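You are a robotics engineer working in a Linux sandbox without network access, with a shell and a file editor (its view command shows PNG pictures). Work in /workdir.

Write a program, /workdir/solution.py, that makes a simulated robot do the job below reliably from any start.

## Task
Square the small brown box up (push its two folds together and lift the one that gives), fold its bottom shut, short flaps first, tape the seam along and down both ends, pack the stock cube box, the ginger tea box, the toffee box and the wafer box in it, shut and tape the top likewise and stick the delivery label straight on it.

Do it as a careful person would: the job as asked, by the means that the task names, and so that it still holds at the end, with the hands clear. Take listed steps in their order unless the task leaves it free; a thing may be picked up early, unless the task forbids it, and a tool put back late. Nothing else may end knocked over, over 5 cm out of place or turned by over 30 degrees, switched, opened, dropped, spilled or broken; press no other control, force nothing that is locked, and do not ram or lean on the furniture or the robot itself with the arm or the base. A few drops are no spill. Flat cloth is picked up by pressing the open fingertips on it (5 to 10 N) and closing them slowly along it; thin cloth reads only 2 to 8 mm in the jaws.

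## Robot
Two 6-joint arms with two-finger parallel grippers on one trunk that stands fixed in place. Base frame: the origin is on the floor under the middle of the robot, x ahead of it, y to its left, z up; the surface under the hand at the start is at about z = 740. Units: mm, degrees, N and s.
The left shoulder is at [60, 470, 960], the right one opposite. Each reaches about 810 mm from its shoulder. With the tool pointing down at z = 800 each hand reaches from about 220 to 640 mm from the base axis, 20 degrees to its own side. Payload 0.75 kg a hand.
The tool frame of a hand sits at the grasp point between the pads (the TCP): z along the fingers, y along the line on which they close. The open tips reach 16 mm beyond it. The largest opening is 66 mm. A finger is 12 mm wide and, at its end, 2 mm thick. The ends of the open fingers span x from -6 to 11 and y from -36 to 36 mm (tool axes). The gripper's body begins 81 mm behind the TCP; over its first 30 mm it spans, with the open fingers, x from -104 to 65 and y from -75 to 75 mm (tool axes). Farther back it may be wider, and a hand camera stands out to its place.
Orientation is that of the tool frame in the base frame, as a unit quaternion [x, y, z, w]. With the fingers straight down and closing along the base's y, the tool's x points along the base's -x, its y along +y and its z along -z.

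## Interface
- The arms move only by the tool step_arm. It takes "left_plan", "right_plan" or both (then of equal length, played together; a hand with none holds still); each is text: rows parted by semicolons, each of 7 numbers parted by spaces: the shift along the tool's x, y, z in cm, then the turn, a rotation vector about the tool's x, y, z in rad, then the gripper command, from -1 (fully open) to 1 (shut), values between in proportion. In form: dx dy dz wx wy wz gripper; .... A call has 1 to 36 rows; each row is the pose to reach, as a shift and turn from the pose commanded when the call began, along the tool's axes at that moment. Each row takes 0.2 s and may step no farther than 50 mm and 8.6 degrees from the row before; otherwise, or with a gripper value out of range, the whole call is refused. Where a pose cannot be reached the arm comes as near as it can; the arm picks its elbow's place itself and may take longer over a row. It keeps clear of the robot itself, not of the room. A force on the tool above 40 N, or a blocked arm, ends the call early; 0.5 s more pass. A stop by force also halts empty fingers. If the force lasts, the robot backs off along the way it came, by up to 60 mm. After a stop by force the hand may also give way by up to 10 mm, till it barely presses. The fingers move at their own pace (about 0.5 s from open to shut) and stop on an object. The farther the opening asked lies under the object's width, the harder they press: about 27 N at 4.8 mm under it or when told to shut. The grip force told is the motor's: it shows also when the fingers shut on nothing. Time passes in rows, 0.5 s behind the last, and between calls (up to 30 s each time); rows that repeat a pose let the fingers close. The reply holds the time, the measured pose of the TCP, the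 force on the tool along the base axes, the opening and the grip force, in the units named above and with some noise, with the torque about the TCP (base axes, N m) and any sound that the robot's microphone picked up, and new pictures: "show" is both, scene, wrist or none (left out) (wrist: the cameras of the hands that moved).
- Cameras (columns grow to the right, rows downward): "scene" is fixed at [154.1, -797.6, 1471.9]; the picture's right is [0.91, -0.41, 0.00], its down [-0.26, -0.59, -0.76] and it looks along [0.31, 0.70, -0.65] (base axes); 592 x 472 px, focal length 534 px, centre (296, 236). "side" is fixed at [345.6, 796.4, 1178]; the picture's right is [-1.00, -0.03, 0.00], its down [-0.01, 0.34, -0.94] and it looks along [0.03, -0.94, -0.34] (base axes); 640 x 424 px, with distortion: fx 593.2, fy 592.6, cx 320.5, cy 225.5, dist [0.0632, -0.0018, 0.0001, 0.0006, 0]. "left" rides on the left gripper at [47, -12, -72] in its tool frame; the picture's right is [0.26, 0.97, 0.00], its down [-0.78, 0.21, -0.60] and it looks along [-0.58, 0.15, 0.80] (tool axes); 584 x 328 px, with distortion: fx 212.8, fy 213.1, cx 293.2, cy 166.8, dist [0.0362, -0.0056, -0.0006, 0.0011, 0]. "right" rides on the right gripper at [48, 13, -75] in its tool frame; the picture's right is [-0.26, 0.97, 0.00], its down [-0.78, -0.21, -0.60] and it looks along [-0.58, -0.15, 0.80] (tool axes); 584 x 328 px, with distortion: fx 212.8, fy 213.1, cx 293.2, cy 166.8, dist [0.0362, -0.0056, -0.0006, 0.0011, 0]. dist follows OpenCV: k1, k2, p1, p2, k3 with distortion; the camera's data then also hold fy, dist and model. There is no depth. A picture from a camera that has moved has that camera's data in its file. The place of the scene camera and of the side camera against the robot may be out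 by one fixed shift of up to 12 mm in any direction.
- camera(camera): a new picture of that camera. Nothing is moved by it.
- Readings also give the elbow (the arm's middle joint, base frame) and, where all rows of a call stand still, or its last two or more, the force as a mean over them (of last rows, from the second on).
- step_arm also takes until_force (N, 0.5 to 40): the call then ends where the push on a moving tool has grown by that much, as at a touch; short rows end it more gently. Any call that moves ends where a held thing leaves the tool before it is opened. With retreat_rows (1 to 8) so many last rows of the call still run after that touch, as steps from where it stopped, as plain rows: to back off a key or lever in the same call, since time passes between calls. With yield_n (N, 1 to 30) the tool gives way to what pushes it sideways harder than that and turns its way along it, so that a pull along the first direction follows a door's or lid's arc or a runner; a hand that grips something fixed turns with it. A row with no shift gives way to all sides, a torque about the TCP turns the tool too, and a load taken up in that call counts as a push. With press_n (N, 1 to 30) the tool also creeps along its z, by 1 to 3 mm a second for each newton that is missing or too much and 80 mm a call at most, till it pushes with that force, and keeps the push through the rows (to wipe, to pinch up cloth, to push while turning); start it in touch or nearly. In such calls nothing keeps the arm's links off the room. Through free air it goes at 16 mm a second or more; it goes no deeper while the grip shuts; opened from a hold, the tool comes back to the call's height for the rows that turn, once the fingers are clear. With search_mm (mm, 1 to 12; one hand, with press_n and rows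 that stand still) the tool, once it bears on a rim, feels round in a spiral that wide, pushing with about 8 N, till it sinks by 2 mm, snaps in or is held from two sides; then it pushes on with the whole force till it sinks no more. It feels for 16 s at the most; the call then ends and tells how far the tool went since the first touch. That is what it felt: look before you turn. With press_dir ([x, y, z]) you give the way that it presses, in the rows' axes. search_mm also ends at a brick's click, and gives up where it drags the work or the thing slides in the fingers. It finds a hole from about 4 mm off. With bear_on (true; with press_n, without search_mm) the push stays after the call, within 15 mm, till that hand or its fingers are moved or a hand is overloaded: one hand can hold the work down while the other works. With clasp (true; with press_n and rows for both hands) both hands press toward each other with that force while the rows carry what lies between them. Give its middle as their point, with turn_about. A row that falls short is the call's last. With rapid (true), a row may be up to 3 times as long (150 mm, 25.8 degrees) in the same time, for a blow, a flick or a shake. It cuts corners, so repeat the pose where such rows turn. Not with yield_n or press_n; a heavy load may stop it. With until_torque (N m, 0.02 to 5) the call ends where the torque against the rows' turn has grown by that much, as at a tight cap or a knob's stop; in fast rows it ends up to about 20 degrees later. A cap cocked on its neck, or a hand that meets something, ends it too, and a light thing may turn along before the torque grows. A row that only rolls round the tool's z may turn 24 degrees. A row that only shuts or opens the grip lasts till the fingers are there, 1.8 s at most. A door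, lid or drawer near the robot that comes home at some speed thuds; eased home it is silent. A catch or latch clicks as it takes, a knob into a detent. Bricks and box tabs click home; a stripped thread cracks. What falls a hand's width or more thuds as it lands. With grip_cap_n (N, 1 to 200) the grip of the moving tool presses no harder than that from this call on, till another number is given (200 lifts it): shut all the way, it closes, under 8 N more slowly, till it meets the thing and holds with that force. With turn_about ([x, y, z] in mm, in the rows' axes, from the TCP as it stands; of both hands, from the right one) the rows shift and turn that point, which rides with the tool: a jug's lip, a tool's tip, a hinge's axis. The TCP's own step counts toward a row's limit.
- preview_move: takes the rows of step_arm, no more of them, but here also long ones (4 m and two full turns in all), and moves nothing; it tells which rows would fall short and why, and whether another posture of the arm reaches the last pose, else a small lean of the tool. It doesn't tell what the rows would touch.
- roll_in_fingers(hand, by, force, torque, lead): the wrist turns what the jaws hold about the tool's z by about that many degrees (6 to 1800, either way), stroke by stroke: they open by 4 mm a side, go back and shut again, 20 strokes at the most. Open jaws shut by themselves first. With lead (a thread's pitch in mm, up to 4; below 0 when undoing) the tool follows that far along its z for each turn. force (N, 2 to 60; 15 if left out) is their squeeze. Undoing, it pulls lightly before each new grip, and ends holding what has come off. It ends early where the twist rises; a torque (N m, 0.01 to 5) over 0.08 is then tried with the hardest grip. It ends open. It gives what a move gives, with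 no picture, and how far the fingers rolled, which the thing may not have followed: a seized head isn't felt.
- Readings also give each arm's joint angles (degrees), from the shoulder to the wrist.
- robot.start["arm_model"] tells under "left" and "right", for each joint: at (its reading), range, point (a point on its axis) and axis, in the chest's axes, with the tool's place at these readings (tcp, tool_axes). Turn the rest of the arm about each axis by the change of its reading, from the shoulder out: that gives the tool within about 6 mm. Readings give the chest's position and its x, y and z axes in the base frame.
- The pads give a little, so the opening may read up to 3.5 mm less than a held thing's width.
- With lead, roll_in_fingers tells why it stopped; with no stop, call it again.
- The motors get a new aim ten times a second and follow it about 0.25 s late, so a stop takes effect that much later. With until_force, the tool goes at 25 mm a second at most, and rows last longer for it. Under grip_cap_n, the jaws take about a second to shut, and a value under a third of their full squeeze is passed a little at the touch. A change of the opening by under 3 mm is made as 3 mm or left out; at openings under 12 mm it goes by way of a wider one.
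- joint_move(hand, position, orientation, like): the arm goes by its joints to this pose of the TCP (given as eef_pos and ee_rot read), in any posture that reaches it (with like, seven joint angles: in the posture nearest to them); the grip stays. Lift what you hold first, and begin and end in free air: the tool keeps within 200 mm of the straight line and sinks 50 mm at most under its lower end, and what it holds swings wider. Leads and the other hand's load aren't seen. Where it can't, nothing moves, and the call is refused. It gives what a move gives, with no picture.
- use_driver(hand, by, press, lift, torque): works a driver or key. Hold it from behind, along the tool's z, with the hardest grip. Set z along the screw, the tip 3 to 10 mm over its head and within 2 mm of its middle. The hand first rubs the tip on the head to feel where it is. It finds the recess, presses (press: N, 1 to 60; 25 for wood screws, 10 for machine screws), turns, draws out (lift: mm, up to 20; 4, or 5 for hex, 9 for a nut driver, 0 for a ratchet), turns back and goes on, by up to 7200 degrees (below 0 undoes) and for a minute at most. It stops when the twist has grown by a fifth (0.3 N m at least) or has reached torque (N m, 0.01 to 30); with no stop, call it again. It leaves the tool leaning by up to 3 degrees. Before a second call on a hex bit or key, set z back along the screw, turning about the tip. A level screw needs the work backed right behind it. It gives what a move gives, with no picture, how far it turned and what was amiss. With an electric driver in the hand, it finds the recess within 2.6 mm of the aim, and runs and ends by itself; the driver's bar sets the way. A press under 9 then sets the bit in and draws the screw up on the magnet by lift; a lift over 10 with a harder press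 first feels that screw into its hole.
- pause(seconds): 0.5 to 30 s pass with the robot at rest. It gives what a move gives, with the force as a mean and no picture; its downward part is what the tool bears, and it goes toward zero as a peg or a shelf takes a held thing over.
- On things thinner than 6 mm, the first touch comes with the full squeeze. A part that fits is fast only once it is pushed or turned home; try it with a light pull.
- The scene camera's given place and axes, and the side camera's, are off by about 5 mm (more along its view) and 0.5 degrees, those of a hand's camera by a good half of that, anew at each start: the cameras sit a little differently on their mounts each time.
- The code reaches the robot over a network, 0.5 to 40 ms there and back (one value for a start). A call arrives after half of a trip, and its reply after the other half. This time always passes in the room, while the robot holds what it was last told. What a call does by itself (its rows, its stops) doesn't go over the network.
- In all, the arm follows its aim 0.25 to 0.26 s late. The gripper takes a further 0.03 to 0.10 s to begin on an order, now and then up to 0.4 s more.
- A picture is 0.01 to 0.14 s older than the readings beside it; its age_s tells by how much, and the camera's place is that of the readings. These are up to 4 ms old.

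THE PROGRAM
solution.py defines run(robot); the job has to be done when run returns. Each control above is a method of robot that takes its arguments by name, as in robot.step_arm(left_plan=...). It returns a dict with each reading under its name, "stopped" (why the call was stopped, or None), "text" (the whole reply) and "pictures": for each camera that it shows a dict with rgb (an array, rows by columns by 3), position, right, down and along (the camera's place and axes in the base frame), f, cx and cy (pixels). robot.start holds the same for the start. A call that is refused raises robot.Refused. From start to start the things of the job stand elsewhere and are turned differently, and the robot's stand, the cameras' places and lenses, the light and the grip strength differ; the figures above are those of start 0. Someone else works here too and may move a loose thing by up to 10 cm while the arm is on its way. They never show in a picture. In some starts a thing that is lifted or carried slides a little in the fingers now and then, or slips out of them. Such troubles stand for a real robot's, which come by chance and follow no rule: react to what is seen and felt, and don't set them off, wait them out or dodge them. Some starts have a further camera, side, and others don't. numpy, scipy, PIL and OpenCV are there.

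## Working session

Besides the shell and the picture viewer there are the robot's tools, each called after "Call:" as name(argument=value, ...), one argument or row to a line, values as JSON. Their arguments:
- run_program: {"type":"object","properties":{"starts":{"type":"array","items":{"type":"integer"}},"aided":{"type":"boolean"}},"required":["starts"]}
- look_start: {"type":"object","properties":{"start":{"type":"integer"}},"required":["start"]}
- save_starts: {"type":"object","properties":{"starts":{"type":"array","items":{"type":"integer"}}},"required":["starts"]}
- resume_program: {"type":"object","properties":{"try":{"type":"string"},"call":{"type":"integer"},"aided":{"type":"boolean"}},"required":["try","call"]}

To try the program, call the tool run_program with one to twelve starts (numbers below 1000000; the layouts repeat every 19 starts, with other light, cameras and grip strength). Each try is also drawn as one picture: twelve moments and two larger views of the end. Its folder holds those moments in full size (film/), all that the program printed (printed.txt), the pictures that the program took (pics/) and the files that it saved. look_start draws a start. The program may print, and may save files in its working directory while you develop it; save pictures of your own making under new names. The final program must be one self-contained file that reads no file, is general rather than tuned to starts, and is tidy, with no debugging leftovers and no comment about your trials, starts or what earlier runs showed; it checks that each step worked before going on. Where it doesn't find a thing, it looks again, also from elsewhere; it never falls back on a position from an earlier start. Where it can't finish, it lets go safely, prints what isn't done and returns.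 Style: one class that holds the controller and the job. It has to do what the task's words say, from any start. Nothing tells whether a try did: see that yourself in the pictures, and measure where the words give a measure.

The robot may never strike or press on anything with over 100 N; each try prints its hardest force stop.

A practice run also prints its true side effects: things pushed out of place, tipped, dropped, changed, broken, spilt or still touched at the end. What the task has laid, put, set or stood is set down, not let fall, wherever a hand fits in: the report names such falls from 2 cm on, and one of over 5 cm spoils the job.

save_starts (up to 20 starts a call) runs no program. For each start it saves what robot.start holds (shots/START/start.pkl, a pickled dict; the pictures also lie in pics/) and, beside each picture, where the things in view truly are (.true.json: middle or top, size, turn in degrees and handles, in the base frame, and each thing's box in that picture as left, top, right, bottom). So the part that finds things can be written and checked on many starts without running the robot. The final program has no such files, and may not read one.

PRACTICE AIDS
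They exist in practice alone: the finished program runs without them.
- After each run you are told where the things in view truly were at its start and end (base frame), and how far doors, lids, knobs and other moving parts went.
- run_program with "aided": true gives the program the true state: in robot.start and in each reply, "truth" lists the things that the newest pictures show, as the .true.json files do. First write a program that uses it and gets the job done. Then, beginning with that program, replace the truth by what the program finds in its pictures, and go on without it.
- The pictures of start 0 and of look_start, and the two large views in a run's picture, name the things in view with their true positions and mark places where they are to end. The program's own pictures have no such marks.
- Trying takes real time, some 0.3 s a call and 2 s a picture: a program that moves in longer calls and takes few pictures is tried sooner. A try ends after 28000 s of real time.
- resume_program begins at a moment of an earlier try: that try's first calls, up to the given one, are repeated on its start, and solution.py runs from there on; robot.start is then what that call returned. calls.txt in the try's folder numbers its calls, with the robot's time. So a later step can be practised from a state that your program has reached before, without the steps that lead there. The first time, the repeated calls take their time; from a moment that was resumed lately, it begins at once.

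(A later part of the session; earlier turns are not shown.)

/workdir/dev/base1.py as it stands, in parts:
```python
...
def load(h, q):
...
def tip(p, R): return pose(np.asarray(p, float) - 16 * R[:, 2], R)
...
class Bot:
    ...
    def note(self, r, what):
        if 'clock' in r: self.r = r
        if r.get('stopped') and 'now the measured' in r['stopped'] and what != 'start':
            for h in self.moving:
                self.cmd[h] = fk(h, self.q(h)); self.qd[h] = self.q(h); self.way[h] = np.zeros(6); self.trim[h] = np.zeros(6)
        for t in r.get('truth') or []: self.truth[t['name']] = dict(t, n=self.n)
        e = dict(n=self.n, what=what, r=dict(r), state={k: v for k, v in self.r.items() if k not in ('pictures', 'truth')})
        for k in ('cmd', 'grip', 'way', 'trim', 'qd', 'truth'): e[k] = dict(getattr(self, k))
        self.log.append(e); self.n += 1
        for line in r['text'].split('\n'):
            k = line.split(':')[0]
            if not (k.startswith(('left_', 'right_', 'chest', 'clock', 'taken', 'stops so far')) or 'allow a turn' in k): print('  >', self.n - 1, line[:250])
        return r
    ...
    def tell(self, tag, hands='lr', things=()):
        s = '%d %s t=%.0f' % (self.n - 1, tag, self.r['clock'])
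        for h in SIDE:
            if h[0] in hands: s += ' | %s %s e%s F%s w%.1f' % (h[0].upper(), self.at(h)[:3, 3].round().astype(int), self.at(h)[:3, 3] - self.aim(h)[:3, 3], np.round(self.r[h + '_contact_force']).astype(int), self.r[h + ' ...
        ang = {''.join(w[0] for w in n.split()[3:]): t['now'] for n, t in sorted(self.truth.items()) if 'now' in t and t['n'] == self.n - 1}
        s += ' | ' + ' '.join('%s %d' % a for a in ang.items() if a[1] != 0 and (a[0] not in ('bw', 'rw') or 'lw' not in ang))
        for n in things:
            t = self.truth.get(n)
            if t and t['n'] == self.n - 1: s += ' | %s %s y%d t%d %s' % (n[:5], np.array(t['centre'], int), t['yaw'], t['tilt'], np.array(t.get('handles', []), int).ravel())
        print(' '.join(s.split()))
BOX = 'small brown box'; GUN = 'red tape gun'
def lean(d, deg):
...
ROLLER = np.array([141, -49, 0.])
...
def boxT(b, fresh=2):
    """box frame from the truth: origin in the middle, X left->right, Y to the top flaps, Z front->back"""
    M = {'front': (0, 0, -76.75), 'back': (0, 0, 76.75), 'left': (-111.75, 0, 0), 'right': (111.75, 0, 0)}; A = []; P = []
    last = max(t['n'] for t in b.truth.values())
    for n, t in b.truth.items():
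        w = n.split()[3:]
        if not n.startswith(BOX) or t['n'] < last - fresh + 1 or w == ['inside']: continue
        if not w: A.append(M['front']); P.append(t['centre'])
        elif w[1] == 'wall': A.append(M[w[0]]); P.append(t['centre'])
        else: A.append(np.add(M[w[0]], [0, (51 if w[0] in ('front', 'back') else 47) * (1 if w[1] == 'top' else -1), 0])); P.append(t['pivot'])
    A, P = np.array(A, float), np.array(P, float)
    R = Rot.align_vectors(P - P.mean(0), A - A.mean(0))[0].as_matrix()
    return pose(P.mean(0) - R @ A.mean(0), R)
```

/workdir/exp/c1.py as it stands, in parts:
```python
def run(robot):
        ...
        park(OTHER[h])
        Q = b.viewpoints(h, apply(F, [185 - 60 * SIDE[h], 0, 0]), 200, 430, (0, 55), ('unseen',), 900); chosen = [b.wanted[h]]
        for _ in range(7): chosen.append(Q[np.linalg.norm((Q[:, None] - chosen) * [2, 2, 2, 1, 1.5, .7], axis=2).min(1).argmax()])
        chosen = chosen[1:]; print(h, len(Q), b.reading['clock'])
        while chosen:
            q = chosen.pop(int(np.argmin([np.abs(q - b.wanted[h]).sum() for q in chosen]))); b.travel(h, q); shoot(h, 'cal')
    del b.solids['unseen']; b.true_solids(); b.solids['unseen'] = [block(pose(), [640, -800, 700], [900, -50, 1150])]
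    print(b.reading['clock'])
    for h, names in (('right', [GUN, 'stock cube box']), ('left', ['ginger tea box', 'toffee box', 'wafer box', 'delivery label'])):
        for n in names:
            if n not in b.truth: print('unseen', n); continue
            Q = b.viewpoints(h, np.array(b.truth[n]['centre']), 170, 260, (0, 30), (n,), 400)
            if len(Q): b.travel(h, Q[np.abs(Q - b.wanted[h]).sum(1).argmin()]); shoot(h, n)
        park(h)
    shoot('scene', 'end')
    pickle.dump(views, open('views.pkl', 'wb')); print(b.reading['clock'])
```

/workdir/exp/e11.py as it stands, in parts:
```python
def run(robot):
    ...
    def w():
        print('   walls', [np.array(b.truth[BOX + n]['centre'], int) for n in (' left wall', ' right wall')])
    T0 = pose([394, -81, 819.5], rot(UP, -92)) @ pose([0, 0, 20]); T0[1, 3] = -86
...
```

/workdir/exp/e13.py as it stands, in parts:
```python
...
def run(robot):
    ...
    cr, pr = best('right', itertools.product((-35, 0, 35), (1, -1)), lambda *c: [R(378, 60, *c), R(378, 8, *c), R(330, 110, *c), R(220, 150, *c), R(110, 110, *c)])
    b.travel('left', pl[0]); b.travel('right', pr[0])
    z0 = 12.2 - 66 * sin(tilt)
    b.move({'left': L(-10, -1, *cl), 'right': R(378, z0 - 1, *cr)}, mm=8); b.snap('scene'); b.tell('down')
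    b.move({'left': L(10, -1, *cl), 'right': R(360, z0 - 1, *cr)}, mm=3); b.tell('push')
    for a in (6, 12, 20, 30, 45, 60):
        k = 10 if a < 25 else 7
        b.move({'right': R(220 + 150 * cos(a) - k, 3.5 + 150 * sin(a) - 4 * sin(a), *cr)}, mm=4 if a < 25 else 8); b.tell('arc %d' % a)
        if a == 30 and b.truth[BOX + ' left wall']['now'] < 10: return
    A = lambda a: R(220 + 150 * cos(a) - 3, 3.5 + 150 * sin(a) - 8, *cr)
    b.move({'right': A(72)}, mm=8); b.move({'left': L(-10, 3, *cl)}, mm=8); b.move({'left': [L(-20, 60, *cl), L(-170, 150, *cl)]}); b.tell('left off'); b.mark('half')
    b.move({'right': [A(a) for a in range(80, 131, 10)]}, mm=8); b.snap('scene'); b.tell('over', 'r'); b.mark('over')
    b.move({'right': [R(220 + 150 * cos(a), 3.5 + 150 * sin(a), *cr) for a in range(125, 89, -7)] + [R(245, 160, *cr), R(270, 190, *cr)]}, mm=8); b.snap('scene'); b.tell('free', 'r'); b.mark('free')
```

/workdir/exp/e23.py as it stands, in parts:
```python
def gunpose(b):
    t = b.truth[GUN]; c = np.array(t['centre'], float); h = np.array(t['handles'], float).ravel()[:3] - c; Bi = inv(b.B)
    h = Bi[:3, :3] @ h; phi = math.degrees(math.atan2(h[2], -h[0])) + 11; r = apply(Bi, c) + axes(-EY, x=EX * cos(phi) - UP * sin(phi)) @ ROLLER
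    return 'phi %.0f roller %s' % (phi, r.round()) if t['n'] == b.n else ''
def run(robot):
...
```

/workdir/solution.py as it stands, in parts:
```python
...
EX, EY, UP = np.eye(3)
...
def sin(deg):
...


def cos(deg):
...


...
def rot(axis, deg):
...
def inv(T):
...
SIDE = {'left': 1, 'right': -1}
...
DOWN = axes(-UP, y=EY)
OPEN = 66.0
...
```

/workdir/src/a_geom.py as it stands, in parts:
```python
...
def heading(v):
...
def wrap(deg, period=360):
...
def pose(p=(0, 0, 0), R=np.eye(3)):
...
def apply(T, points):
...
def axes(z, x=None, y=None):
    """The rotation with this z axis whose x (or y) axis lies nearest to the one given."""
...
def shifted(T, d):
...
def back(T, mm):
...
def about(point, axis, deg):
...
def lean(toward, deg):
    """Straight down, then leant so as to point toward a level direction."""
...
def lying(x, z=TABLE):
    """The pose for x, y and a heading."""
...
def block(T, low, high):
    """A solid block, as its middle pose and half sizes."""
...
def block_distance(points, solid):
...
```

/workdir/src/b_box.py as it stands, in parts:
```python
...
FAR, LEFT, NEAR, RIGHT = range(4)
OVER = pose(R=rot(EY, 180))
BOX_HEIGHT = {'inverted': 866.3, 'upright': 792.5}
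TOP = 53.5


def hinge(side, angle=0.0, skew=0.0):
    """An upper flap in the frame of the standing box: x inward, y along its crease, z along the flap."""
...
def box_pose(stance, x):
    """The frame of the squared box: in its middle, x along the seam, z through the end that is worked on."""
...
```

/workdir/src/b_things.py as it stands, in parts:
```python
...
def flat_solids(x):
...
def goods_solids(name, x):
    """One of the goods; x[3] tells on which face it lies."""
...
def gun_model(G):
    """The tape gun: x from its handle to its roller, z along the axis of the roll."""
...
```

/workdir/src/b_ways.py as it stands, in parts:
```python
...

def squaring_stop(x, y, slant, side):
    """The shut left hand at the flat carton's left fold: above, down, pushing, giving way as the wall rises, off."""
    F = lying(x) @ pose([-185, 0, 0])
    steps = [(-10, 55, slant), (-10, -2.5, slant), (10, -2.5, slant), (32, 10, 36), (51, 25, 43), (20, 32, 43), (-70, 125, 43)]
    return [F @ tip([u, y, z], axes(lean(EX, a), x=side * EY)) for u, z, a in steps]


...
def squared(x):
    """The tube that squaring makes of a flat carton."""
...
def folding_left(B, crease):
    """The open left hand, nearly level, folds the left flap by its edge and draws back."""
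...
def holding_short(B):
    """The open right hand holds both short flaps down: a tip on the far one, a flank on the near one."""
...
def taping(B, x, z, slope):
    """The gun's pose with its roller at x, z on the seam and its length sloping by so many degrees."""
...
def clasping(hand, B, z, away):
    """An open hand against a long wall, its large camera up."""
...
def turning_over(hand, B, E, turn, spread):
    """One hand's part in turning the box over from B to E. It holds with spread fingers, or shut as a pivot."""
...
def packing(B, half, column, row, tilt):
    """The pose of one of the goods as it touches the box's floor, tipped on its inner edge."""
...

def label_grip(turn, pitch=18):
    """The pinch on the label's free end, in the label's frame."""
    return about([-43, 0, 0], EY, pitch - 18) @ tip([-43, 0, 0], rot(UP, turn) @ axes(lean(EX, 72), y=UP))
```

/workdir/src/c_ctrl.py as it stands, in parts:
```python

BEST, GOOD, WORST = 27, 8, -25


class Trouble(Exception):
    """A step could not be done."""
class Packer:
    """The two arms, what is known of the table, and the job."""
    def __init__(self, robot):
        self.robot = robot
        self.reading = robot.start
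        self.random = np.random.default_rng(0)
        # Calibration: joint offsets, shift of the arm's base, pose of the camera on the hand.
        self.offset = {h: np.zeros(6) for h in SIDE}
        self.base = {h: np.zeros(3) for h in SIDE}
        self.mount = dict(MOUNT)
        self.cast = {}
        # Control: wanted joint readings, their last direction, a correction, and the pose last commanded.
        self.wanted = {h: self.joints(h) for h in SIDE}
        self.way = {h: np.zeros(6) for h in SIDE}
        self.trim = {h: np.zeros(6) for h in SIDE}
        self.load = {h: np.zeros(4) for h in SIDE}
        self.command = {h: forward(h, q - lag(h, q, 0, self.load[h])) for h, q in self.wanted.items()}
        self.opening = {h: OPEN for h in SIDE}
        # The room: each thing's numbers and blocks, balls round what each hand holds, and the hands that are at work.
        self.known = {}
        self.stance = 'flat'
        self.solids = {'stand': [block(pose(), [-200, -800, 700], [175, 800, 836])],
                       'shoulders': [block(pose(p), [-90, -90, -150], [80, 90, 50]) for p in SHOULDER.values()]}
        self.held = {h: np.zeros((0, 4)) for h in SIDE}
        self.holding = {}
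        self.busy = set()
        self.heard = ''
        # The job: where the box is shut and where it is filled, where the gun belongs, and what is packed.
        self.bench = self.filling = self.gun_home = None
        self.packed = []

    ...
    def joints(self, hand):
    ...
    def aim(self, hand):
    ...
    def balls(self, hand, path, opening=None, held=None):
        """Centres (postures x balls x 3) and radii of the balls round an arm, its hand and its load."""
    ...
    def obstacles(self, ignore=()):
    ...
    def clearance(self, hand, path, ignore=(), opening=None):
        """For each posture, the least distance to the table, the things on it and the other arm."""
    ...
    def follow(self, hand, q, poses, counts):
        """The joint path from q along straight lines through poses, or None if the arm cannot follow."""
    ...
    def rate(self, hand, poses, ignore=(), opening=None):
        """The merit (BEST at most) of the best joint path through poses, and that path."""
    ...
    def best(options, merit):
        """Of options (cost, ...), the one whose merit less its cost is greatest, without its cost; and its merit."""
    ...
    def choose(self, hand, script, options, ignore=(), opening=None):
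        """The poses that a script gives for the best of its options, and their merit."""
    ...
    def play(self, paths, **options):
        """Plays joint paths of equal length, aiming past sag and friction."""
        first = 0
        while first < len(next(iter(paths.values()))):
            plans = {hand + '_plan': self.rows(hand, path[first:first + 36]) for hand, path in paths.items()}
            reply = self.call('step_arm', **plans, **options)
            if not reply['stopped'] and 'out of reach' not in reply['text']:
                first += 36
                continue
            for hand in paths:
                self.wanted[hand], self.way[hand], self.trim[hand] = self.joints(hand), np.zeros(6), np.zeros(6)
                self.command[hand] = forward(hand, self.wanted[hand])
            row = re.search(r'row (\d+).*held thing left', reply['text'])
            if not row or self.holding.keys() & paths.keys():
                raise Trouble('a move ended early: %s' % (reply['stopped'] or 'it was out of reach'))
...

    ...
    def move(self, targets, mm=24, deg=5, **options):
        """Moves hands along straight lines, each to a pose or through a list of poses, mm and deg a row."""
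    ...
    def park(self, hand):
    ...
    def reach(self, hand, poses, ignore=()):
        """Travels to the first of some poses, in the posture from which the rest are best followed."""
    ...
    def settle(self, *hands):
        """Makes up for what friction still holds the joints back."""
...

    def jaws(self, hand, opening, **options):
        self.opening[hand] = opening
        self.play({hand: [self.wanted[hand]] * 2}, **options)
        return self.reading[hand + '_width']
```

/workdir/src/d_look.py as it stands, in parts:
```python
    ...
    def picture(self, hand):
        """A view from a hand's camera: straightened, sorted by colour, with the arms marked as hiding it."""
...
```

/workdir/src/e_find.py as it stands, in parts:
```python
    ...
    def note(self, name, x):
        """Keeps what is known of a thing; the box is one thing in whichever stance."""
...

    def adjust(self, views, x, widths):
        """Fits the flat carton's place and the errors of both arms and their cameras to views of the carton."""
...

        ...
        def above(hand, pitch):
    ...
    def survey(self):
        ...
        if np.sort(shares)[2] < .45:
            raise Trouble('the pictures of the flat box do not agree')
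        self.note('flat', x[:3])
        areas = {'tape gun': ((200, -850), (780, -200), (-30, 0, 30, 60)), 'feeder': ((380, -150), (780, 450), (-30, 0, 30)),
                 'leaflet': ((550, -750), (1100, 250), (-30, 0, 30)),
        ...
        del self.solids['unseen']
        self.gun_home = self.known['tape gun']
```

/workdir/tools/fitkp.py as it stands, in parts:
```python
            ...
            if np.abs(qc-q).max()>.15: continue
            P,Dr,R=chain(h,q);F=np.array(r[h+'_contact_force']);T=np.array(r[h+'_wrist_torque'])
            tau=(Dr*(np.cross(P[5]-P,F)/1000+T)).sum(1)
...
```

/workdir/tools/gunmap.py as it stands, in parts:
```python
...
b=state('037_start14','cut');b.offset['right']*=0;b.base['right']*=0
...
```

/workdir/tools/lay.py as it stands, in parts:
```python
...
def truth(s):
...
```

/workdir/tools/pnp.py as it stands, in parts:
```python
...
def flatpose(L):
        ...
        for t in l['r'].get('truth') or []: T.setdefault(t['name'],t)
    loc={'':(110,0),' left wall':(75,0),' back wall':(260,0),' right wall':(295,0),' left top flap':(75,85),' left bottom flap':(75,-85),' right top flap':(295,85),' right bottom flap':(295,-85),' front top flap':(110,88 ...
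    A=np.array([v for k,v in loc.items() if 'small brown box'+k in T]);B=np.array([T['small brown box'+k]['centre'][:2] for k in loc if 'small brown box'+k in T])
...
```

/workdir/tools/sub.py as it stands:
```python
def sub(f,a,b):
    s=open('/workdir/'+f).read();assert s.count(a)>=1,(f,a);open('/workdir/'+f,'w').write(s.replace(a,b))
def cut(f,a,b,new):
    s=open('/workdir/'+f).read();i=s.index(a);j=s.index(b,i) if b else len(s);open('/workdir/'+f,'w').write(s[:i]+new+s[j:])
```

View /workdir/start0/pics/000_scene.png

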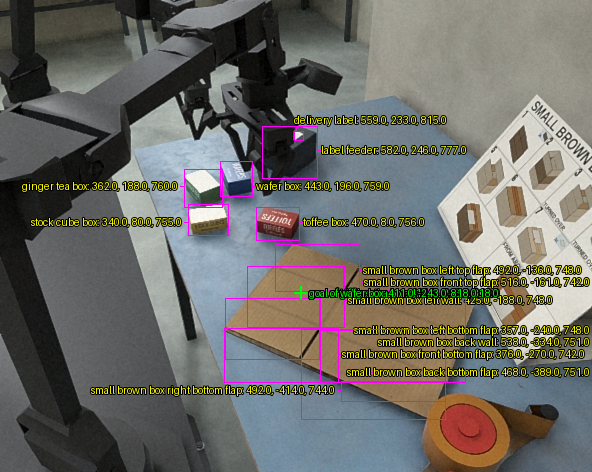

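```bash
cd /workdir && cat > src/f_carry.py <<'E'

    # -------------------------------------------------------------- carrying things

    def take(self, hand, name, grasp, width, opening, force):
        """Closes a hand on a thing from above. grasp() gives the tool's pose for that, as things are known."""
        self.opening[hand] = OPEN
        for _ in range(3):
            before = self.known[name]
            self.reach(hand, descent(grasp()), (name, 'table'))
            if np.linalg.norm(self.see(hand, name, here=True)[:2] - before[:2]) < 15:
                break
        way, self.opening[hand] = descent(grasp()), opening
        self.reach(hand, way, (name, 'table'))
        self.move({hand: way[1]}, mm=16)
        self.settle(hand)
        self.confirm(hand, name)
        self.move({hand: way[2]}, mm=8)
        if abs(self.jaws(hand, 0, rows=6, grip_cap_n=force) - width) > 6:
            self.jaws(hand, OPEN, grip_cap_n=200)
            raise Trouble('the fingers missed the %s' % name)
        self.holding[hand] = (name, way, opening)
        del self.solids[name]
        return way

    def put(self, hand, way, opening, ignore=()):
        """Sets what a hand holds down at the end of a way, and goes back along it."""
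        self.reach(hand, way, (*ignore, 'table'))
        self.move({hand: way[1:-1]}, mm=14)
        self.settle(hand)
        self.move({hand: way[-1]}, mm=6)
        self.unload(hand)
        self.jaws(hand, opening, rows=3, grip_cap_n=200)
        self.move({hand: way[-2::-1]}, mm=14)

    def unload(self, hand):
        self.load[hand], self.held[hand] = np.zeros(4), np.zeros((0, 4))
        return self.holding.pop(hand)[0]

    def put_back(self, hand):
        name, way, opening = self.holding[hand]
        self.put(hand, [*way[:2], shifted(way[2], -2 * UP)], opening)
        self.note(name, self.known[name])

    def grip_for(self, hand, name, pitches, x=None):
        """The best grip on one of the goods, in its own frame, and the merit of that."""
        (T, half), = goods_solids(name, self.known[name] if x is None else x)
        options = [(cost, goods_grip(half, pitch, side)) for cost, pitch in enumerate(pitches) for side in (1, -1)]
        (grip,), merit = self.best(options, lambda H: self.rate(hand, descent(T @ H), (name, 'table'), OPEN)[0])
        return grip, merit

    def lift_goods(self, hand, name, pitches):
        """Picks up one of the goods, and gives the grip on it."""
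        def grasp():
            return self.solids[name][0][0] @ self.grip_for(hand, name, pitches)[0]
        way = self.take(hand, name, grasp, 2 * self.solids[name][0][1][1] - 1, OPEN, 12)
        (T, half), = goods_solids(name, self.known[name])
        grip = inv(T) @ way[2]
        self.load[hand][3] = .8
        self.held[hand] = np.array([[*apply(inv(grip), [x, 0, 0]), half[2]] for x in (-24, 0, 24)])
        self.move({hand: way[0]}, mm=14)
        return grip

    def shift_goods(self, name, free=lambda solid: True):
        """The left hand sets one of the goods on a free spot, if it can where the right hand can take it."""
        def merit(x):
            (T, half), = goods_solids(name, x)
            if gap((T, half), self.obstacles((name,))) < 25 or not free((T, half)):
                return -999
            handy = self.grip_for('right', name, PACKING_PITCHES, x)[1]
            return self.rate('left', descent(T @ grip), (name, 'table'), OPEN)[0] + np.clip(handy - 20, -12, 0)
        grip, _ = self.grip_for('left', name, SHIFTING_PITCHES)
        spots = [(abs(y) / 100, np.r_[x, y, turn, self.known[name][3]])
                 for x in range(310, 500, 45) for y in range(-40, 400, 40) for turn in range(-165, 180, 45)]
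        if self.best(spots, merit)[1] < WORST:
            raise Trouble('there is no free spot for the %s' % name)
        grip = self.lift_goods('left', name, SHIFTING_PITCHES)
        (spot,), _ = self.best(spots, merit)
        self.put('left', descent(goods_solids(name, spot)[0][0] @ grip), OPEN)
        self.note(name, spot)

    def together(self, ways, openings, ignore=('box',)):
        """Takes both hands to the beginnings of their ways."""
        for hand, opening in zip(SIDE, openings):
            self.opening[hand] = opening
            self.reach(hand, ways[hand], ignore)
            self.busy.add(hand)
        self.busy.clear()

    def both(self, ways, first, last, mm):
        self.move({hand: ways[hand][first:last + 1] for hand in SIDE}, mm=mm, deg=6)
E
cat > src/g_job.py <<'E'

    # -------------------------------------------------------------- making the box

    def box(self):
        return box_pose(self.stance, self.known[self.stance])

    def crease(self, flap):
        return hinge(flap, 0, self.known[self.stance][3])

    def squaring(self, x, ignore=()):
        """Both hands' ways for squaring a flat carton that lies at x, and their merit."""
        ignore = (*ignore, 'box', 'table')
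        stops = [(abs(y) / 15 + abs(slant - 30) / 4, y, slant, side)
                 for y in (0, -30, 30) for slant in (30, 20, 12, 36) for side in (1, -1)]
        lifts = [(abs(y) / 10, y, side) for y in (0, -35, 35) for side in (1, -1)]
        stop, left = self.choose('left', partial(squaring_stop, x), stops, ignore, 0)
        lift, right = self.choose('right', partial(squaring_lift, x), lifts, ignore, OPEN)
        return {'left': stop, 'right': lift}, min(left, right)

    def standing(self, x, ignore=()):
        options = [(abs(along) / 5 + abs(abs(slant) - 20) / 8, along, slant, side)
                   for along in (0, -25, 25) for slant in (-30, -15, 0, 15, 22, 30, 37) for side in (1, -1)]
        return self.choose('right', partial(standing_up, x, box_pose('inverted', self.bench)), options, (*ignore, 'box'), 50)

    def turning(self, B, ignore=()):
        def ways(turn):
            return {hand: turning_over(hand, B, box_pose('upright', self.filling), turn, hand == 'right') for hand in SIDE}
        (turn,), _ = self.best([(0, 1), (0, -1)], lambda turn: min(
            self.rate(hand, way, (*ignore, 'box'), opening)[0] for (hand, way), opening in zip(ways(turn).items(), (0, OPEN))))
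        return ways(turn)

    def choose_places(self):
        """Chooses where the box is shut and where it is filled, and gives the place for squaring it."""
        def roomy(x):
            return min(gap(footprint(x), fixed), BEST)

        def workable(x):
            room = min(gap(flat_solids(flat + share * (x - flat))[0], fixed) for share in (.5, 1))
            if room < min(12, gap(flat_solids(flat)[0], fixed) - 1):
                return -999
            merit = self.standing(squared(x), GOODS)[1]
            return merit if merit < 0 else min(merit, self.squaring(x, GOODS)[1]) + 6
        fixed, flat = self.obstacles(('box', 'stand', 'shoulders', *GOODS)), self.known['flat']
        shifts = [(np.hypot(dx, dy) / 8, np.array([dx, dy, 0])) for dx in (0, -10, -20) for dy in (0, -10, -20, -30)]
        (self.bench,), _ = self.best([(cost, BENCH + shift) for cost, shift in shifts], roomy)
        self.filling = FILLING
        places = [(8 + (dx + abs(dy)) / 40 + abs(turn) / 15, flat + [dx, dy, turn])
                  for dx in (0, 30, 60, 90) for dy in (0, -30, 30, 60) for turn in (0, np.clip(-90 - flat[2], -20, 20))]
        return self.best([(0, flat)] + places, workable)[0][0]

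    def make_room(self):
        """Moves the goods that the box or the left hand would hit, and the carton if it lies badly."""
        def free(solid):
            return gap(solid, areas) > 10 and all((block_distance(c, solid) - r).min() > 8 for c, r in lanes)
        place = self.choose_places()
        astray = np.abs(place - self.known['flat']).max() > 1
        areas = [footprint(self.bench, 25), footprint(self.filling, 45)] + astray * flat_solids(place)
        ways = [self.squaring(place)[0]['left'], self.turning(box_pose('inverted', self.bench), GOODS)['left']]
        paths = [self.rate('left', way, ('box', 'table', *GOODS), 0)[1] for way in ways]
        lanes = [self.balls('left', path, 0) for path in paths if path is not None]
        for name in sorted(GOODS, key=lambda name: -self.known[name][1]):
            if not free(self.solids[name][0]):
                self.shift_goods(name, free)
        if astray:
            way, _ = self.choose('right', partial(dragging, self.known['flat'], place),
                                 [(0, turn) for turn in range(0, 360, 90)], ('box', 'table'), OPEN)
            self.reach('right', way, ('box', 'table'))
            self.move({'right': way[1:]}, mm=6, deg=2)
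            self.note('flat', place)

    def square(self):
        self.see('right', 'flat')
        self.make_room()
        ways, _ = self.squaring(self.see('right', 'flat'))
        stop, lift = ways.values()
        self.together(ways, (0, OPEN), ('box', 'table'))
        self.confirm('right', 'flat')
        self.both(ways, 1, 1, 8)
        self.both(ways, 2, 2, 3)
        self.move({'right': lift[3:7]}, mm=4)
        self.move({'right': lift[7:9]}, mm=8)
        self.move({'left': stop[3:5], 'right': lift[9:11]}, mm=6)
        self.move({'right': lift[11]}, mm=5)
        self.move({'left': stop[5:]}, mm=15)
        self.move({'right': lift[12:]}, mm=8)
        self.note('tube', squared(self.known['flat']))
        if abs(self.see('right', 'tube')[3]) > 30:
            raise Trouble('the box has sprung back')

    def stand_up(self):
        """Stands the tube on its top flaps, so that its bottom is up."""
        way, _ = self.standing(self.known['tube'])
        self.opening['right'] = OPEN
        self.park('left')
        self.reach('right', way, ('box',))
        self.move({'right': way[1]}, mm=12)
        if not 1 < self.jaws('right', 0) < 6:
            self.jaws('right', OPEN)
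            raise Trouble('the fingers missed the flap')
        self.move({'right': way[2:6]}, mm=12, deg=4)
        self.jaws('right', 50)
        self.move({'right': way[6]})
        self.note('inverted', np.r_[self.bench, .7 * self.known['tube'][3], np.zeros(4)])
        self.see('right', 'inverted')

    def turn_over(self):
        self.see('right', 'inverted')
        ways = self.turning(self.box())
        self.together(ways, (0, OPEN))
        self.both(ways, 1, 1, 12)
        self.settle(*SIDE)
        for first, last, mm in ((2, 2, 4), (3, 16, 12), (17, 17, 5), (18, 19, 8)):
            self.both(ways, first, last, mm)
        self.note('upright', np.r_[self.filling, np.zeros(5)])
        self.see('right', 'upright')

    def slide(self, place):
        """Both hands clasp the standing box and slide it to a place, unless it stands there."""
        x = self.known[self.stance]
        if np.linalg.norm(x[:2] - place[:2]) > 22 or abs(x[2] - place[2]) > 9:
            start, end = self.box(), box_pose(self.stance, place)
            z = 22 if self.stance == 'upright' else -35
            ways = {hand: [clasping(hand, B, z, away) for B, away in ((start, 45), (start, 10), (start, -6), (end, -6), (end, 45))]
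                    for hand in SIDE}
            self.together(ways, (OPEN, OPEN))
            self.both(ways, 1, 1, 12)
            self.settle(*SIDE)
            self.both(ways, 2, 2, 4)
            self.both(ways, 3, 4, 7)
            self.note(self.stance, np.r_[place, x[3:]])
            self.see('right', self.stance)

    def bend_long_flaps(self, script, rest):
        ways, x = {hand: script(hand, self.box()) for hand in SIDE}, self.known['upright'].copy()
        self.together(ways, (OPEN, OPEN))
        self.both(ways, 1, 99, 7)
        x[[4 + LEFT, 4 + RIGHT]] = rest
        self.note('upright', x)
        self.see('right', 'upright')

    # -------------------------------------------------------------- packing

    def pack(self, name):
        def way_in(row, tilt, turn):
            end = packing(self.box(), half, column, row, tilt) @ pose(R=rot(UP, turn)) @ grip
            return [shifted(end, self.box()[:3, :3] @ [-x * column, -y * row, z]) for x, y, z in ((10, 25, 200), (2, 2, 35), (0, 0, 2))]
        if self.known['upright'][[4 + LEFT, 4 + RIGHT]].max() > -12:
            self.bend_long_flaps(spreading, -25)
        if self.grip_for('right', name, PACKING_PITCHES)[1] < GOOD:
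            self.shift_goods(name)
        grip = self.lift_goods('right', name, PACKING_PITCHES)
        half = goods_solids(name, self.known[name])[0][1]
        column = 1 if GOODS[name][1][2] > 35 else -1
        options = [(abs(tilt - 15) / 2 - row, row, tilt, turn) for row in (1, -1) if (column, row) not in self.packed
                   for tilt in (12, 15, 18, 21) for turn in (0, 180)]
        opening = min(2 * half[1] + 9, OPEN)
        (row, *rest), _ = self.best(options, lambda *o: self.rate('right', way_in(*o), ('table',), opening)[0])
        self.put('right', way_in(row, *rest), opening)
        self.packed.append((column, row))
        self.see('right', 'upright')

    # -------------------------------------------------------------- shutting and taping

    def fold(self, flap, along):
        script = partial(folding, self.box(), self.crease(flap), along, short=flap in (NEAR, FAR))
        way, _ = self.choose('right', script, [(0, 1), (0, -1)], ('box',), 0)
        self.opening['right'] = 0
        self.reach('right', way, ('box',))
        self.move({'right': way[1]}, mm=15)
        self.move({'right': way[2:]}, mm=7)
        return way

    def note_flaps(self, angles):
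        x = self.known[self.stance].copy()
        x[[4 + flap for flap in angles]] = list(angles.values())
        self.note(self.stance, x)

    def shut(self):
        """Folds the four upper flaps, the short ones first, and leaves the left hand holding them down."""
        self.park('left')
        for flap in (NEAR, FAR, NEAR, FAR):
            if self.known[self.stance][4 + flap] < 52:
                way = self.fold(flap, 0)
                self.move({'right': [way[-3], shifted(way[-3], 100 * UP)]})
                self.note_flaps({flap: 68})
                self.see('right', self.stance)
        if self.known[self.stance][[4 + NEAR, 4 + FAR]].min() < 45:
            raise Trouble('the short flaps do not stay folded')
        ways = {'left': folding_left(self.box(), self.crease(LEFT)), 'right': holding_short(self.box())}
        fold, hold = ways.values()
        self.together(ways, (OPEN, OPEN))
        self.move({'right': hold[1]})
        self.move({'right': hold[2]}, mm=6)
        self.move({'left': fold[1]}, mm=15)
        self.move({'left': fold[2:6]}, mm=7)
        self.move({'right': [shifted(hold[2], 30 * UP), back(shifted(hold[2], 30 * UP), 100)]})
        self.move({'left': fold[6:9]}, mm=7)
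        self.move({'left': fold[9:] + [shifted(fold[-1], [-30, 190, 30])]})
        self.note_flaps({NEAR: 85, FAR: 85, LEFT: 43})
        self.see('right', self.stance)
        way = self.fold(RIGHT, -55)
        self.note_flaps({RIGHT: 90})
        self.busy = {'right'}
        hold, _ = self.choose('left', partial(holding_long, self.box(), self.crease(LEFT)), [(0, 1), (0, -1)], ('box',), OPEN)
        self.reach('left', hold, ('box',))
        self.move({'left': hold[1:]}, mm=7)
        self.move({'right': shifted(way[-1], [0, -60, 100])})
        self.busy = {'left'}
        self.note_flaps(dict.fromkeys(range(4), 90))
        if self.see('right', self.stance)[[4 + LEFT, 4 + RIGHT]].min() < 78:
            raise Trouble('the long flaps are not down')

    def gun_in_hand(self, grip):
        """How far from this grip a picture shows the gun to have slid between the jaws."""
        def slid(s):
            return pose([s[0], 0, s[1]], rot(EY, s[2]))
        view, tool = self.picture('right'), self.at('right')
        return slid(self.refine([view], lambda s: gun_model(tool @ slid(s) @ inv(grip)), np.zeros(3), [8, 8, 6],
                                widths=(30, 15, 8, 4, 2))[0])

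    def tape(self):
        """Runs the gun up the far end, along the seam and down the near end, and cuts the tape there."""
        def roll(*steps, mm=6):
            self.move({'right': [taping(B, *step) @ grip for step in steps]}, mm=mm, deg=3)
            return apply(inv(B) @ self.at('right') @ inv(grip), ROLLER)[2]
        B = self.box()
        self.see('right', 'tape gun')
        way = self.take('right', 'tape gun', lambda: lying(self.known['tape gun'], GUN_HEIGHT) @ GUN_GRIP, 22, 44, 200)
        grip = GUN_GRIP @ pose((inv(way[2]) @ self.at('right'))[:3, 3] * [1, 0, 1])
        seat = self.gun_in_hand(grip)
        self.load['right'] = np.r_[inv(grip)[:3, 3], 4.5]
        self.held['right'] = np.column_stack([apply(inv(grip), GUN_BALLS[:, :3]), GUN_BALLS[:, 3]])
        self.move({'right': shifted(way[2], 120 * UP)}, mm=8)
        outline = ((160, 60, 85), (126, -5, 85), (126, 66, 85), (0, 62, 80), (-122, 62, 40), (-122, 0, 40), (-150, 0, 72))
        self.reach('right', [taping(B, *step) @ grip for step in outline], ('box',))
        grip = grip @ seat @ inv(self.gun_in_hand(grip))
        self.heard = ''
        roll((138, -8, 85), mm=12)
        roll((110, -8, 85), mm=5)
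        low = 45 - roll((110, 45, 85))
        roll((112, 62 + low, 85), (100, 59, 85), (45, 59, 85))
        if 'rip' not in self.heard:
            raise Trouble('the tape did not take')
        aside = [B @ tip([40, 56, TOP + z], axes(lean(-EY, 55), y=EX)) for z in (25, -22)]
        self.move({'left': [shifted(self.aim('left'), 50 * UP), *aside]}, mm=10)
        roll((0, 59, 80), (-60, 59, 65), (-105, 59, 45), (-122, 59, 40), (-120, 47, 40), (-114, 37, 40), (-114, 8, 40))
        for slope in (48, 56, 64, 72):
            if 'snap' not in self.heard:
                roll((-114, 6, slope))
        self.move({'right': [shifted(self.aim('right'), B[:3, :3] @ d) for d in ([-36, 0, 0], [-46, 0, 40])]}, mm=10)
        self.move({'left': [aside[0], back(aside[0], 100)]})
        self.busy.clear()
        self.put_back('right')
        if 'snap' not in self.heard:
            raise Trouble('the tape was not cut')

    def seal(self):
        self.slide(self.bench)
        lowest = self.known[self.stance][[4 + LEFT, 4 + RIGHT]].min()
        if lowest < -8:
            self.bend_long_flaps(partial(raising, start=lowest), 5)
        self.shut()
        self.tape()

    # -------------------------------------------------------------- the label

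    def label(self):
        def ways(turn, side, aside):
            grip = label_grip(turn, side)
            return (peeling(lying(self.known['feeder'], FEEDER_HEIGHT), grip),
                    laying(self.box() @ pose([0, aside, TOP]), grip))
        self.see('right', 'upright')
        self.see('left', 'feeder')
        options = [(abs(turn + 15) / 5 + aside / 10, turn, side, aside)
                   for turn in (0, -15, -25, -35) for side in (1, -1) for aside in (0, 12, 25)]
        option, _ = self.best(options, lambda *o: min(self.rate('left', way, ('feeder', 'box'), 26)[0] for way in ways(*o)))
        peel, lay = ways(*option)
        self.opening['left'] = 26
        self.reach('left', peel, ('feeder',))
        self.settle('left')
        self.move({'left': peel[1]}, mm=6)
        self.jaws('left', 0)
        self.move({'left': peel[2:]}, mm=6)
        self.reach('left', lay, ('box',))
        self.move({'left': lay[1:3]}, mm=6, deg=3)
        self.busy = {'left'}
        place = self.box() @ pose([0, option[2], TOP])
        self.dab(place, [38])
        self.opening['left'] = 14
        self.move({'left': [lay[3], lay[3]]})
        self.move({'left': lay[4]}, mm=4)
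        self.move({'left': lay[5]})
        self.busy.clear()
        self.move({'right': shifted(self.aim('right'), 35 * UP)})
        self.dab(place, [14, -14, -42])
        self.move({'right': shifted(self.aim('right'), 60 * UP)})
        self.note('label', [*place[:2, 3], heading(place[:, 0])])
        self.see('right', 'label')

    def dab(self, place, spots):
        """Presses the label on at some spots along it, and stays on the last."""
        way, _ = self.choose('right', partial(dabbing, place, spots), [(0, 1), (0, -1)], ('box',), 36)
        self.opening['right'] = 36
        self.reach('right', way, ('box',))
        self.move({'right': way[1:]}, mm=6)

    # -------------------------------------------------------------- the whole job

    def let_go(self):
        """Draws both hands back from whatever they touch, and sets down what they hold."""
        self.busy.clear()
        for hand in SIDE:
            if hand in self.holding and self.reading[hand + '_width'] < 10:
                name = self.unload(hand)
                self.note(name, self.known[name])
            ways = [[self.aim(hand), shifted(back(self.at(hand), far), up * UP)] for far, up in ((50, 40), (0, 60), (50, 0))]
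            ways = [way for way in ways if self.follow(hand, self.wanted[hand], way[1:], [6]) is not None]
            if ways and self.clearance(hand, self.wanted[hand])[0] < 20:
                self.move({hand: ways[0][1]}, mm=10)
        for hand in list(self.holding):
            self.put_back(hand)
        for hand in SIDE:
            self.park(hand)

    def steps(self):
        return [('find the things', self.survey), ('square the box', self.square), ('stand it up', self.stand_up),
                ('shut and tape its bottom', self.seal), ('turn it over', self.turn_over),
                *[('pack the ' + name, partial(self.pack, name)) for name in GOODS],
                ('shut and tape the top', self.seal), ('stick the label on', self.label), ('clear the hands', self.let_go)]

    def attempt(self, what, step):
        try:
            step()
            return True
        except (Trouble, self.robot.Refused) as trouble:
            print('Could not %s: %s.' % (what, trouble))
            return False

    def work(self):
        steps = self.steps()
        for k, (what, step) in enumerate(steps):
            for _ in range(3):
                if self.attempt(what, step):
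                    break
                self.attempt('let go', self.let_go)
            else:
                print('Not done: %s.' % ', '.join(what for what, _ in steps[k:]))
                return
        print('The box is packed, taped and labelled.')
E
cat > src/z_run.py <<'E'


def run(robot):
    Packer(robot).work()
E
cat > /tmp/t.py <<'E'
exec(open('/workdir/tools/sub.py').read())
cut('src/b_ways.py','def label_grip',None,'''def label_grip(turn, side):
    """The pinch on the label's free end, in the label's frame."""
    return tip([-43, 0, 0], rot(UP, turn) @ axes(lean(EX, 72), y=side * UP))


def peeling(L, grip):
    return [L @ shifted(grip, d) for d in ([-45, 0, 2], [0, 0, 0], [-15, 0, 12], [-50, 0, 30], [-110, 0, 70], [-110, 0, 120])]


def laying(L, grip):
    """The drooping label is drawn backward onto its place; then the open fingers rise and leave it."""
    def at(x, z, pitch):
        return L @ pose([x, 0, z]) @ about([-43, 0, 0], EY, pitch) @ grip
    return [at(16, 95, 12), at(10, 45, 16), at(0, 9, 24), at(0, 13, 24), back(at(0, 13, 24), 22),
            shifted(back(at(0, 13, 24), 100), 100 * EY)]


def dabbing(L, spots, side):
    return [L @ tip([x, 0, z], axes(lean(-EX, 15), y=side * EY)) for x in spots for z in (28, -6, 28)][:-1]
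''')
sub('src/b_ways.py','def squaring_stop(','''def descent(T):
    return [shifted(T, 110 * UP), shifted(T, 42 * UP), T]


def goods_grip(half, pitch, side):
    return tip([0, 0, half[2] - 18], axes(lean(side * EX, pitch), x=side * EX))


def dragging(start, end, turn):
    """The open right hand presses on the flat carton and draws it over the table."""
    return [lying(x) @ tip([15, 0, z], rot(UP, turn) @ DOWN) for x, z in ((start, 55), (start, 3), (end, 3), (end, 55))]


def squaring_stop(''')
open('/workdir/src/b_box.py','a').write('''

def footprint(x, margin=0):
    return block(lying(x), [-114 - margin, -79 - margin, 0], [114 + margin, 79 + margin, 60])
''')
sub('src/b_box.py','TOP = 53.5\n','TOP = 53.5\nBENCH, FILLING = np.array([390., -158, -6]), np.array([370., -235, 0])\n')
sub('src/c_ctrl.py','BEST, GOOD, WORST = 27, 8, -25\n','BEST, GOOD, WORST = 27, 8, -25\nPACKING_PITCHES, SHIFTING_PITCHES = (8, 15), (0, 15, -15, 30)\n')
sub('src/c_ctrl.py','''def jaws(self, hand, opening, **options):''','''def jaws(self, hand, opening, rows=2, **options):''')
sub('src/c_ctrl.py','''[self.wanted[hand]] * 2}, **options)''','''[self.wanted[hand]] * rows}, **options)''')
sub('src/c_ctrl.py','self.bench = self.filling = self.gun_home = None','self.bench = self.filling = None')
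sub('src/c_ctrl.py',' where the gun belongs,','')
sub('src/e_find.py',"\n        self.gun_home = self.known['tape gun']","")
sub('src/e_find.py','    def adjust(','''    def confirm(self, hand, name):
        """Checks from where a hand is that a thing has not been moved meanwhile."""
        kind, before = THINGS[name], self.known[name]
        x, hits, sought, _ = self.refine([self.picture(hand)], kind['model'], before, np.minimum(kind['spread'], 4),
                                         widths=(16, 8, 4, 3))
        if hits[0] < .3 * sought[0] - 3 or np.linalg.norm(x[:2] - before[:2]) > 9:
            raise Trouble('the %s is no longer where it was' % ('box' if name in STANCES else name))

    def adjust(''')
E
python3 /tmp/t.py; cp dev/dev.py dev/dev_old.py
cat > dev/dev.py <<'E'

import pickle, copy, os, sys, time, json, glob, traceback
np.set_printoptions(precision=1, suppress=True, linewidth=200)
BOX = 'small brown box'; GUN = 'red tape gun'
def fmt(v): return '[' + ' '.join('%.0f' % a for a in np.ravel(v)) + ']'
class Dev(Packer):
    """logging, truth and resume; every step stores the state so that resume=(try, k) goes on from step k"""
    def __init__(self, robot, resume=None, last=99, once=False):
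        self.n = 0; self.truth = {}; self.k = 0
        Packer.__init__(self, robot) if not resume else None
        if resume:
            self.__dict__.update(pickle.load(open('/workdir/runs/%s/m%s.pkl' % resume, 'rb'))); self.robot = robot
        else:
            for t in robot.start.get('truth') or []: self.truth[t['name']] = dict(t, n=0)
        self.first, self.last, self.once = self.k, last, once
    def log(self, *a):
        open('log.txt', 'a').write(' '.join(' '.join(map(str, a)).split()) + '\n')
    def steps(self):
        return Packer.steps(self)[self.first:self.last + 1]
    def attempt(self, what, step):
        names = [w for w, _ in Packer.steps(self)]
        if what in names:
            self.k = names.index(what)
            if not os.path.exists('m%d.pkl' % self.k): self.mark(self.k)
        def logged():
            try: step()
            except Exception as e:
                self.log('TROUBLE', self.n, what, repr(e)[:200], ['%s:%d' % (f.name, f.lineno) for f in traceback.extract_tb(sys.exc_info()[2])][1:]); raise
        ok = Packer.attempt(self, what, logged)
        if not ok:
            self.snap('scene')
            if self.once: raise StopIteration
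        return ok
    def work(self):
        try: Packer.work(self); self.k += 1; self.mark(self.k)
        except StopIteration: pass
    def where(self):
        f, out = sys._getframe(2), []
        while f and f.f_code.co_name != 'logged':
            if f.f_code.co_name not in ('play', 'call', 'both', '<listcomp>') and f.f_lineno < Dev.__init__.__code__.co_firstlineno: out.append((f.f_code.co_name, f.f_lineno))
            f = f.f_back
        return '/'.join(n for n, _ in out[::-1]) + (':%d' % out[min(1, len(out) - 1)][1] if out else '')
    def call(self, control, **a):
        self.n += 1
        r = Packer.call(self, control, **a); moved = []
        for t in r.get('truth') or []:
            old = self.truth.get(t['name'], {}); ref = old.get('ref')
            if 'yaw' in t and (t['name'] == BOX or not t['name'].startswith(BOX)):
                now = np.r_[t['centre'], t['yaw'], t['tilt']]
                if ref is not None and np.abs(now - ref).max() > 1.5: moved.append(t['name']); ref = now
                if ref is None: ref = now
            self.truth[t['name']] = dict(t, n=self.n, ref=ref)
        if control == 'step_arm': self.tell(self.where(), [h[0] for h in SIDE if h + '_plan' in a], moved)
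        else:
            if moved: self.tell('camera', '', moved)
            self.shot = r['pictures'][a['camera']]
            pickle.dump(dict(p=self.shot, cam=a['camera'], q={h: self.joints(h) for h in SIDE}, truth=r.get('truth'), offset=self.offset, base=self.base, mount=self.mount, cast=self.cast, known=self.known, stance=self.stance, where=self.where(), width={h: self.reading[h + '_width'] for h in SIDE}), open('%03d.pk' % self.n, 'wb'))
        for line in r['text'].split('\n'):
            k = line.split(':')[0]
            if not (k.startswith(('left_', 'right_', 'chest', 'clock', 'taken', 'stops so far')) or 'allow a turn' in k): self.log('  >', self.n, line[:250])
        return r
    def mark(self, name):
        d = {k: v for k, v in self.__dict__.items() if k not in ('robot', 'shot')}
        d['reading'] = {k: v for k, v in self.reading.items() if k != 'pictures'}
        pickle.dump(d, open('m%s.pkl' % name, 'wb')); self.log('MARK', name, 'call', self.n, 't=%.0f' % self.reading['clock'])
    def snap(self, cam):
        self.call('camera', camera=cam)
    def refine(self, *a, **k):
        r = Packer.refine(self, *a, **k)
        self.log('  fit', self.n, self.where(), np.round(r[0][:8], 1), 'hits', fmt(r[1]), 'of', fmt(r[2]), 'doubt %.1f' % r[3][:3].max())
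        return r
    def see(self, hand, name, *a, **k):
        x = Packer.see(self, hand, name, *a, **k); t = self.true_x(name)
        self.log('  SAW', name, fmt(x), '' if t is None else 'error ' + fmt(np.r_[x[:2] - t[:2], wrap(x[2] - t[2], 180)]))
        return x
    def true_x(self, name):
        try:
            if name == 'flat': F = true_flat({n: t for n, t in self.truth.items() if t['n'] >= self.n - 1}); return np.r_[apply(F, [185, 0, 0])[:2], heading(F[:, 0])]
            if name in STANCES:
                T = self.true_box(2); return np.r_[T[:2, 3], self.truth[BOX]['yaw'] + (90 if name == 'tube' else 0)]
            t = self.truth[{'tape gun': GUN, 'feeder': 'delivery label', 'label': 'delivery label'}.get(name, name)]
            return np.r_[t['centre'][:2], t['yaw'] + (90 if name in ('feeder', 'label') else 0)]
        except Exception: return None
    def tell(self, tag, hands='lr', things=()):
        r = self.reading; s = '%d %s t=%.0f' % (self.n, tag, r['clock'])
        for h in SIDE:
            if h[0] in hands: s += ' | %s %s e%s F%s w%.1f' % (h[0].upper(), fmt(self.at(h)[:3, 3]), fmt(self.at(h)[:3, 3] - self.aim(h)[:3, 3]), fmt(r[h + '_contact_force']), r[h + '_width'])
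        ang = {''.join(w[0] for w in n.split()[3:]): t['now'] for n, t in sorted(self.truth.items()) if 'now' in t and t['n'] == self.n}
        old = self.__dict__.setdefault('ang', {}); ang = {k: v for k, v in ang.items() if abs(v - old.get(k, 0)) > 1.5}; old.update(ang)
        s += ' | ' + ' '.join('%s %.0f' % a for a in ang.items() if a[0] not in ('bw', 'rw') or 'lw' not in ang)
        for n in things:
            t = self.truth[n]; s += ' | %s %s y%d t%d' % (n[:5], fmt(t['centre']), t['yaw'], t['tilt'])
            if n == GUN and 'tape/roll' in tag: s += ' ' + gunpose(self)
        self.log(s)
    def true_box(self, fresh=1):
        """origin in the middle, X left->right, Y to the top flaps, Z front->back"""
        M = {'front': (0, 0, -76.75), 'back': (0, 0, 76.75), 'left': (-111.75, 0, 0), 'right': (111.75, 0, 0)}; A = []; P = []
        last = max(t['n'] for n, t in self.truth.items() if n.startswith(BOX))
        for n, t in self.truth.items():
            w = n.split()[3:]
            if not n.startswith(BOX) or t['n'] < last - fresh + 1 or w == ['inside']: continue
            if not w: A.append(M['front']); P.append(t['centre'])
            elif w[1] == 'wall': A.append(M[w[0]]); P.append(t['centre'])
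            else: A.append(np.add(M[w[0]], [0, (51 if w[0] in ('front', 'back') else 47) * (1 if w[1] == 'top' else -1), 0])); P.append(t['pivot'])
        A, P = np.array(A, float), np.array(P, float)
        R = Rotation.align_vectors(P - P.mean(0), A - A.mean(0))[0].as_matrix()
        return pose(P.mean(0) - R @ A.mean(0), R)
def gunpose(b):
    t = b.truth[GUN]; c = np.array(t['centre'], float); h = np.array(t['handles'], float).ravel()[:3] - c; Bi = inv(b.box())
    h = Bi[:3, :3] @ h; phi = math.degrees(math.atan2(h[2], -h[0])) + 11; r = apply(Bi, c) + axes(-EY, x=EX * cos(phi) - UP * sin(phi)) @ ROLLER
    return 'phi %.0f roller %s' % (phi, fmt(r))
def true_flat(T):
    loc = {'': (110, 0), ' left wall': (75, 0), ' back wall': (260, 0), ' right wall': (295, 0), ' left top flap': (75, 85), ' left bottom flap': (75, -85), ' right top flap': (295, 85), ' right bottom flap': (295, -85), ' front top flap': (110, 88.7), ' front bottom flap': (110, -88.7), ' back top flap': (260, 88.7), ' back bottom flap': (260, -88.7)}
    A = np.array([v for k, v in loc.items() if BOX + k in T]); B = np.array([T[BOX + k]['centre'][:2] for k in loc if BOX + k in T]); assert len(A) > 1
    a = A - A.mean(0); b = B - B.mean(0); R = rot(UP, math.degrees(math.atan2((a[:, 0] * b[:, 1] - a[:, 1] * b[:, 0]).sum(), (a * b).sum())))
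    return pose(np.r_[B.mean(0) - R[:2, :2] @ A.mean(0), 740], R)
E
cat tools/gunmap.py | head -40; cat tools/gunv.py | head -30; python3 -c "
import pickle
r=pickle.load(open('/workdir/runs/037_start14/cut.pkl','rb'))['reading'];print(r['text'][:1500])"; grep -h heard runs/037_start14/printed.txt runs/036_start14/printed.txt | head
```

```text
exec(open('/workdir/tools/ld.py').read())
b=state('037_start14','cut');b.offset['right']*=0;b.base['right']*=0
P=((150,60,85),(112,0,85),(112,70,85),(0,62,80),(-60,62,65),(-105,62,45),(-126,62,40),(-114,0,40),(-114,0,56),(-150,10,56))
for ln in (19,30):
  H=tip([-31,-18,-18],axes(lean(EX,ln),y=-EY))
  for z in (866,793):
    for yaw in (-15,0,15):
        s=''
        for x in (370,400,430):
            for y in (-80,-120,-160,-200):
                B=pose([x,y,z],rot(UP,yaw));w=b.ways('right',[gun_at(B,*a)@H for a in P])
                s+='%3d'%max([b.ease(p) for p in w]) if w else '  .'
            s+=' |'
        print(ln,z,'%3d'%yaw,s)
import sys; sys.path.insert(0,'tools')
from pnp import *
exec(open('dev/base1.py').read())
def truecam(l,h,s):
    c=CAL[s][h];q=np.radians(np.delete(l['state'][h+'_joint angles'],2));C0=campose(l['r']['pictures'][h]);q=ik(h,C0@inv(CAM[h]),q)
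    return shifted(fk(h,q+np.radians(c[0])),c[1])@pose(c[2][:3])@CAM[h]@pose([0,0,0],Rot.from_rotvec(c[2][3:],degrees=True).as_matrix())
def rectify(p,C,T,xr,yr,s,step=20,gam=.7):
    a,b=np.meshgrid(np.arange(xr[0],xr[1],1/s),np.arange(yr[1],yr[0],-1/s));P=np.stack([a,b,0*a],-1)
    u=proj(p,C,tf(T,P.reshape(-1,3))).reshape(a.shape+(2,)).astype(np.float32)
    im=cv2.remap((255*(p['rgb'][:,:,::-1]/255.)**gam).astype(np.uint8),u[...,0],u[...,1],cv2.INTER_CUBIC)
    for g in range(-1000,1001,step):
        x=int((g-xr[0])*s);y=int((yr[1]-g)*s)
        if 0<=x<im.shape[1]: im[::4,x]=(0,255,0);cv2.putText(im,str(g),(x-10,im.shape[0]-4),0,.4,(0,0,255))
        if 0<=y<im.shape[0]: im[y,::4]=(0,255,0);cv2.putText(im,str(g),(0,y+4),0,.4,(0,0,255))
    return im
if __name__=='__main__':
    L=pickle.load(open('runs/003_start4/log.pkl','rb'));ims=[]
    for n,z in ((4,794),(6,794),(4,784),(2,742)):
        l=L[n];ims.append(rectify(l['r']['pictures']['right'],truecam(l,'right',4),pose([417,-492,z]),(-170,170),(-80,80),2.6))
    mont(ims,2,'view/a.png')
clock: 240.2
left_eef_pos: [434.3, -82.0, 938.3]
left_ee_rot: [0.616, 0.616, -0.347, 0.347]
left_contact_force: [2.1, -3.1, 14.5]
left_wrist_torque: [-0.09, 0.26, -0.08]
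left_width: 65.9
left_grasp_force: 0.1
left_joint angles: [45.6, 43.4, 0.0, 65.1, 63.4, 41.9, -83.0]
left_elbow: [235.0, 292.0, 1136.8]
right_eef_pos: [182.6, -131.1, 1081.7]
right_ee_rot: [0.618, -0.524, -0.327, -0.487]
right_contact_force: [1.8, 0.6, -7.3]
right_wrist_torque: [0.07, 0.18, 0.08]
right_width: 22.4
right_grasp_force: 33.5
right_joint angles: [55.9, -30.2, 0.0, 140.7, -90.0, -26.3, 64.7]
right_elbow: [3.9, -551.9, 1249.0]
right joints allow a turn about the tool's z of: [110.0, -240.0]
chest position: [-0.1, 0.0, 960.1]
chest axes: [[1.0, 0.0, 0.0002], [0.0, 1.0, 0.0], [-0.0002, 0.0, 1.0]]
  > 97 heard: rip
  > 98 heard: snap
  > 90 heard: rip
  > 91 heard: rip
  > 92 heard: rip, rip
  > 94 heard: rip, rip
  > 95 heard: rip, rip, rip
  > 96 heard: rip, rip
  > 100 heard: rip
```

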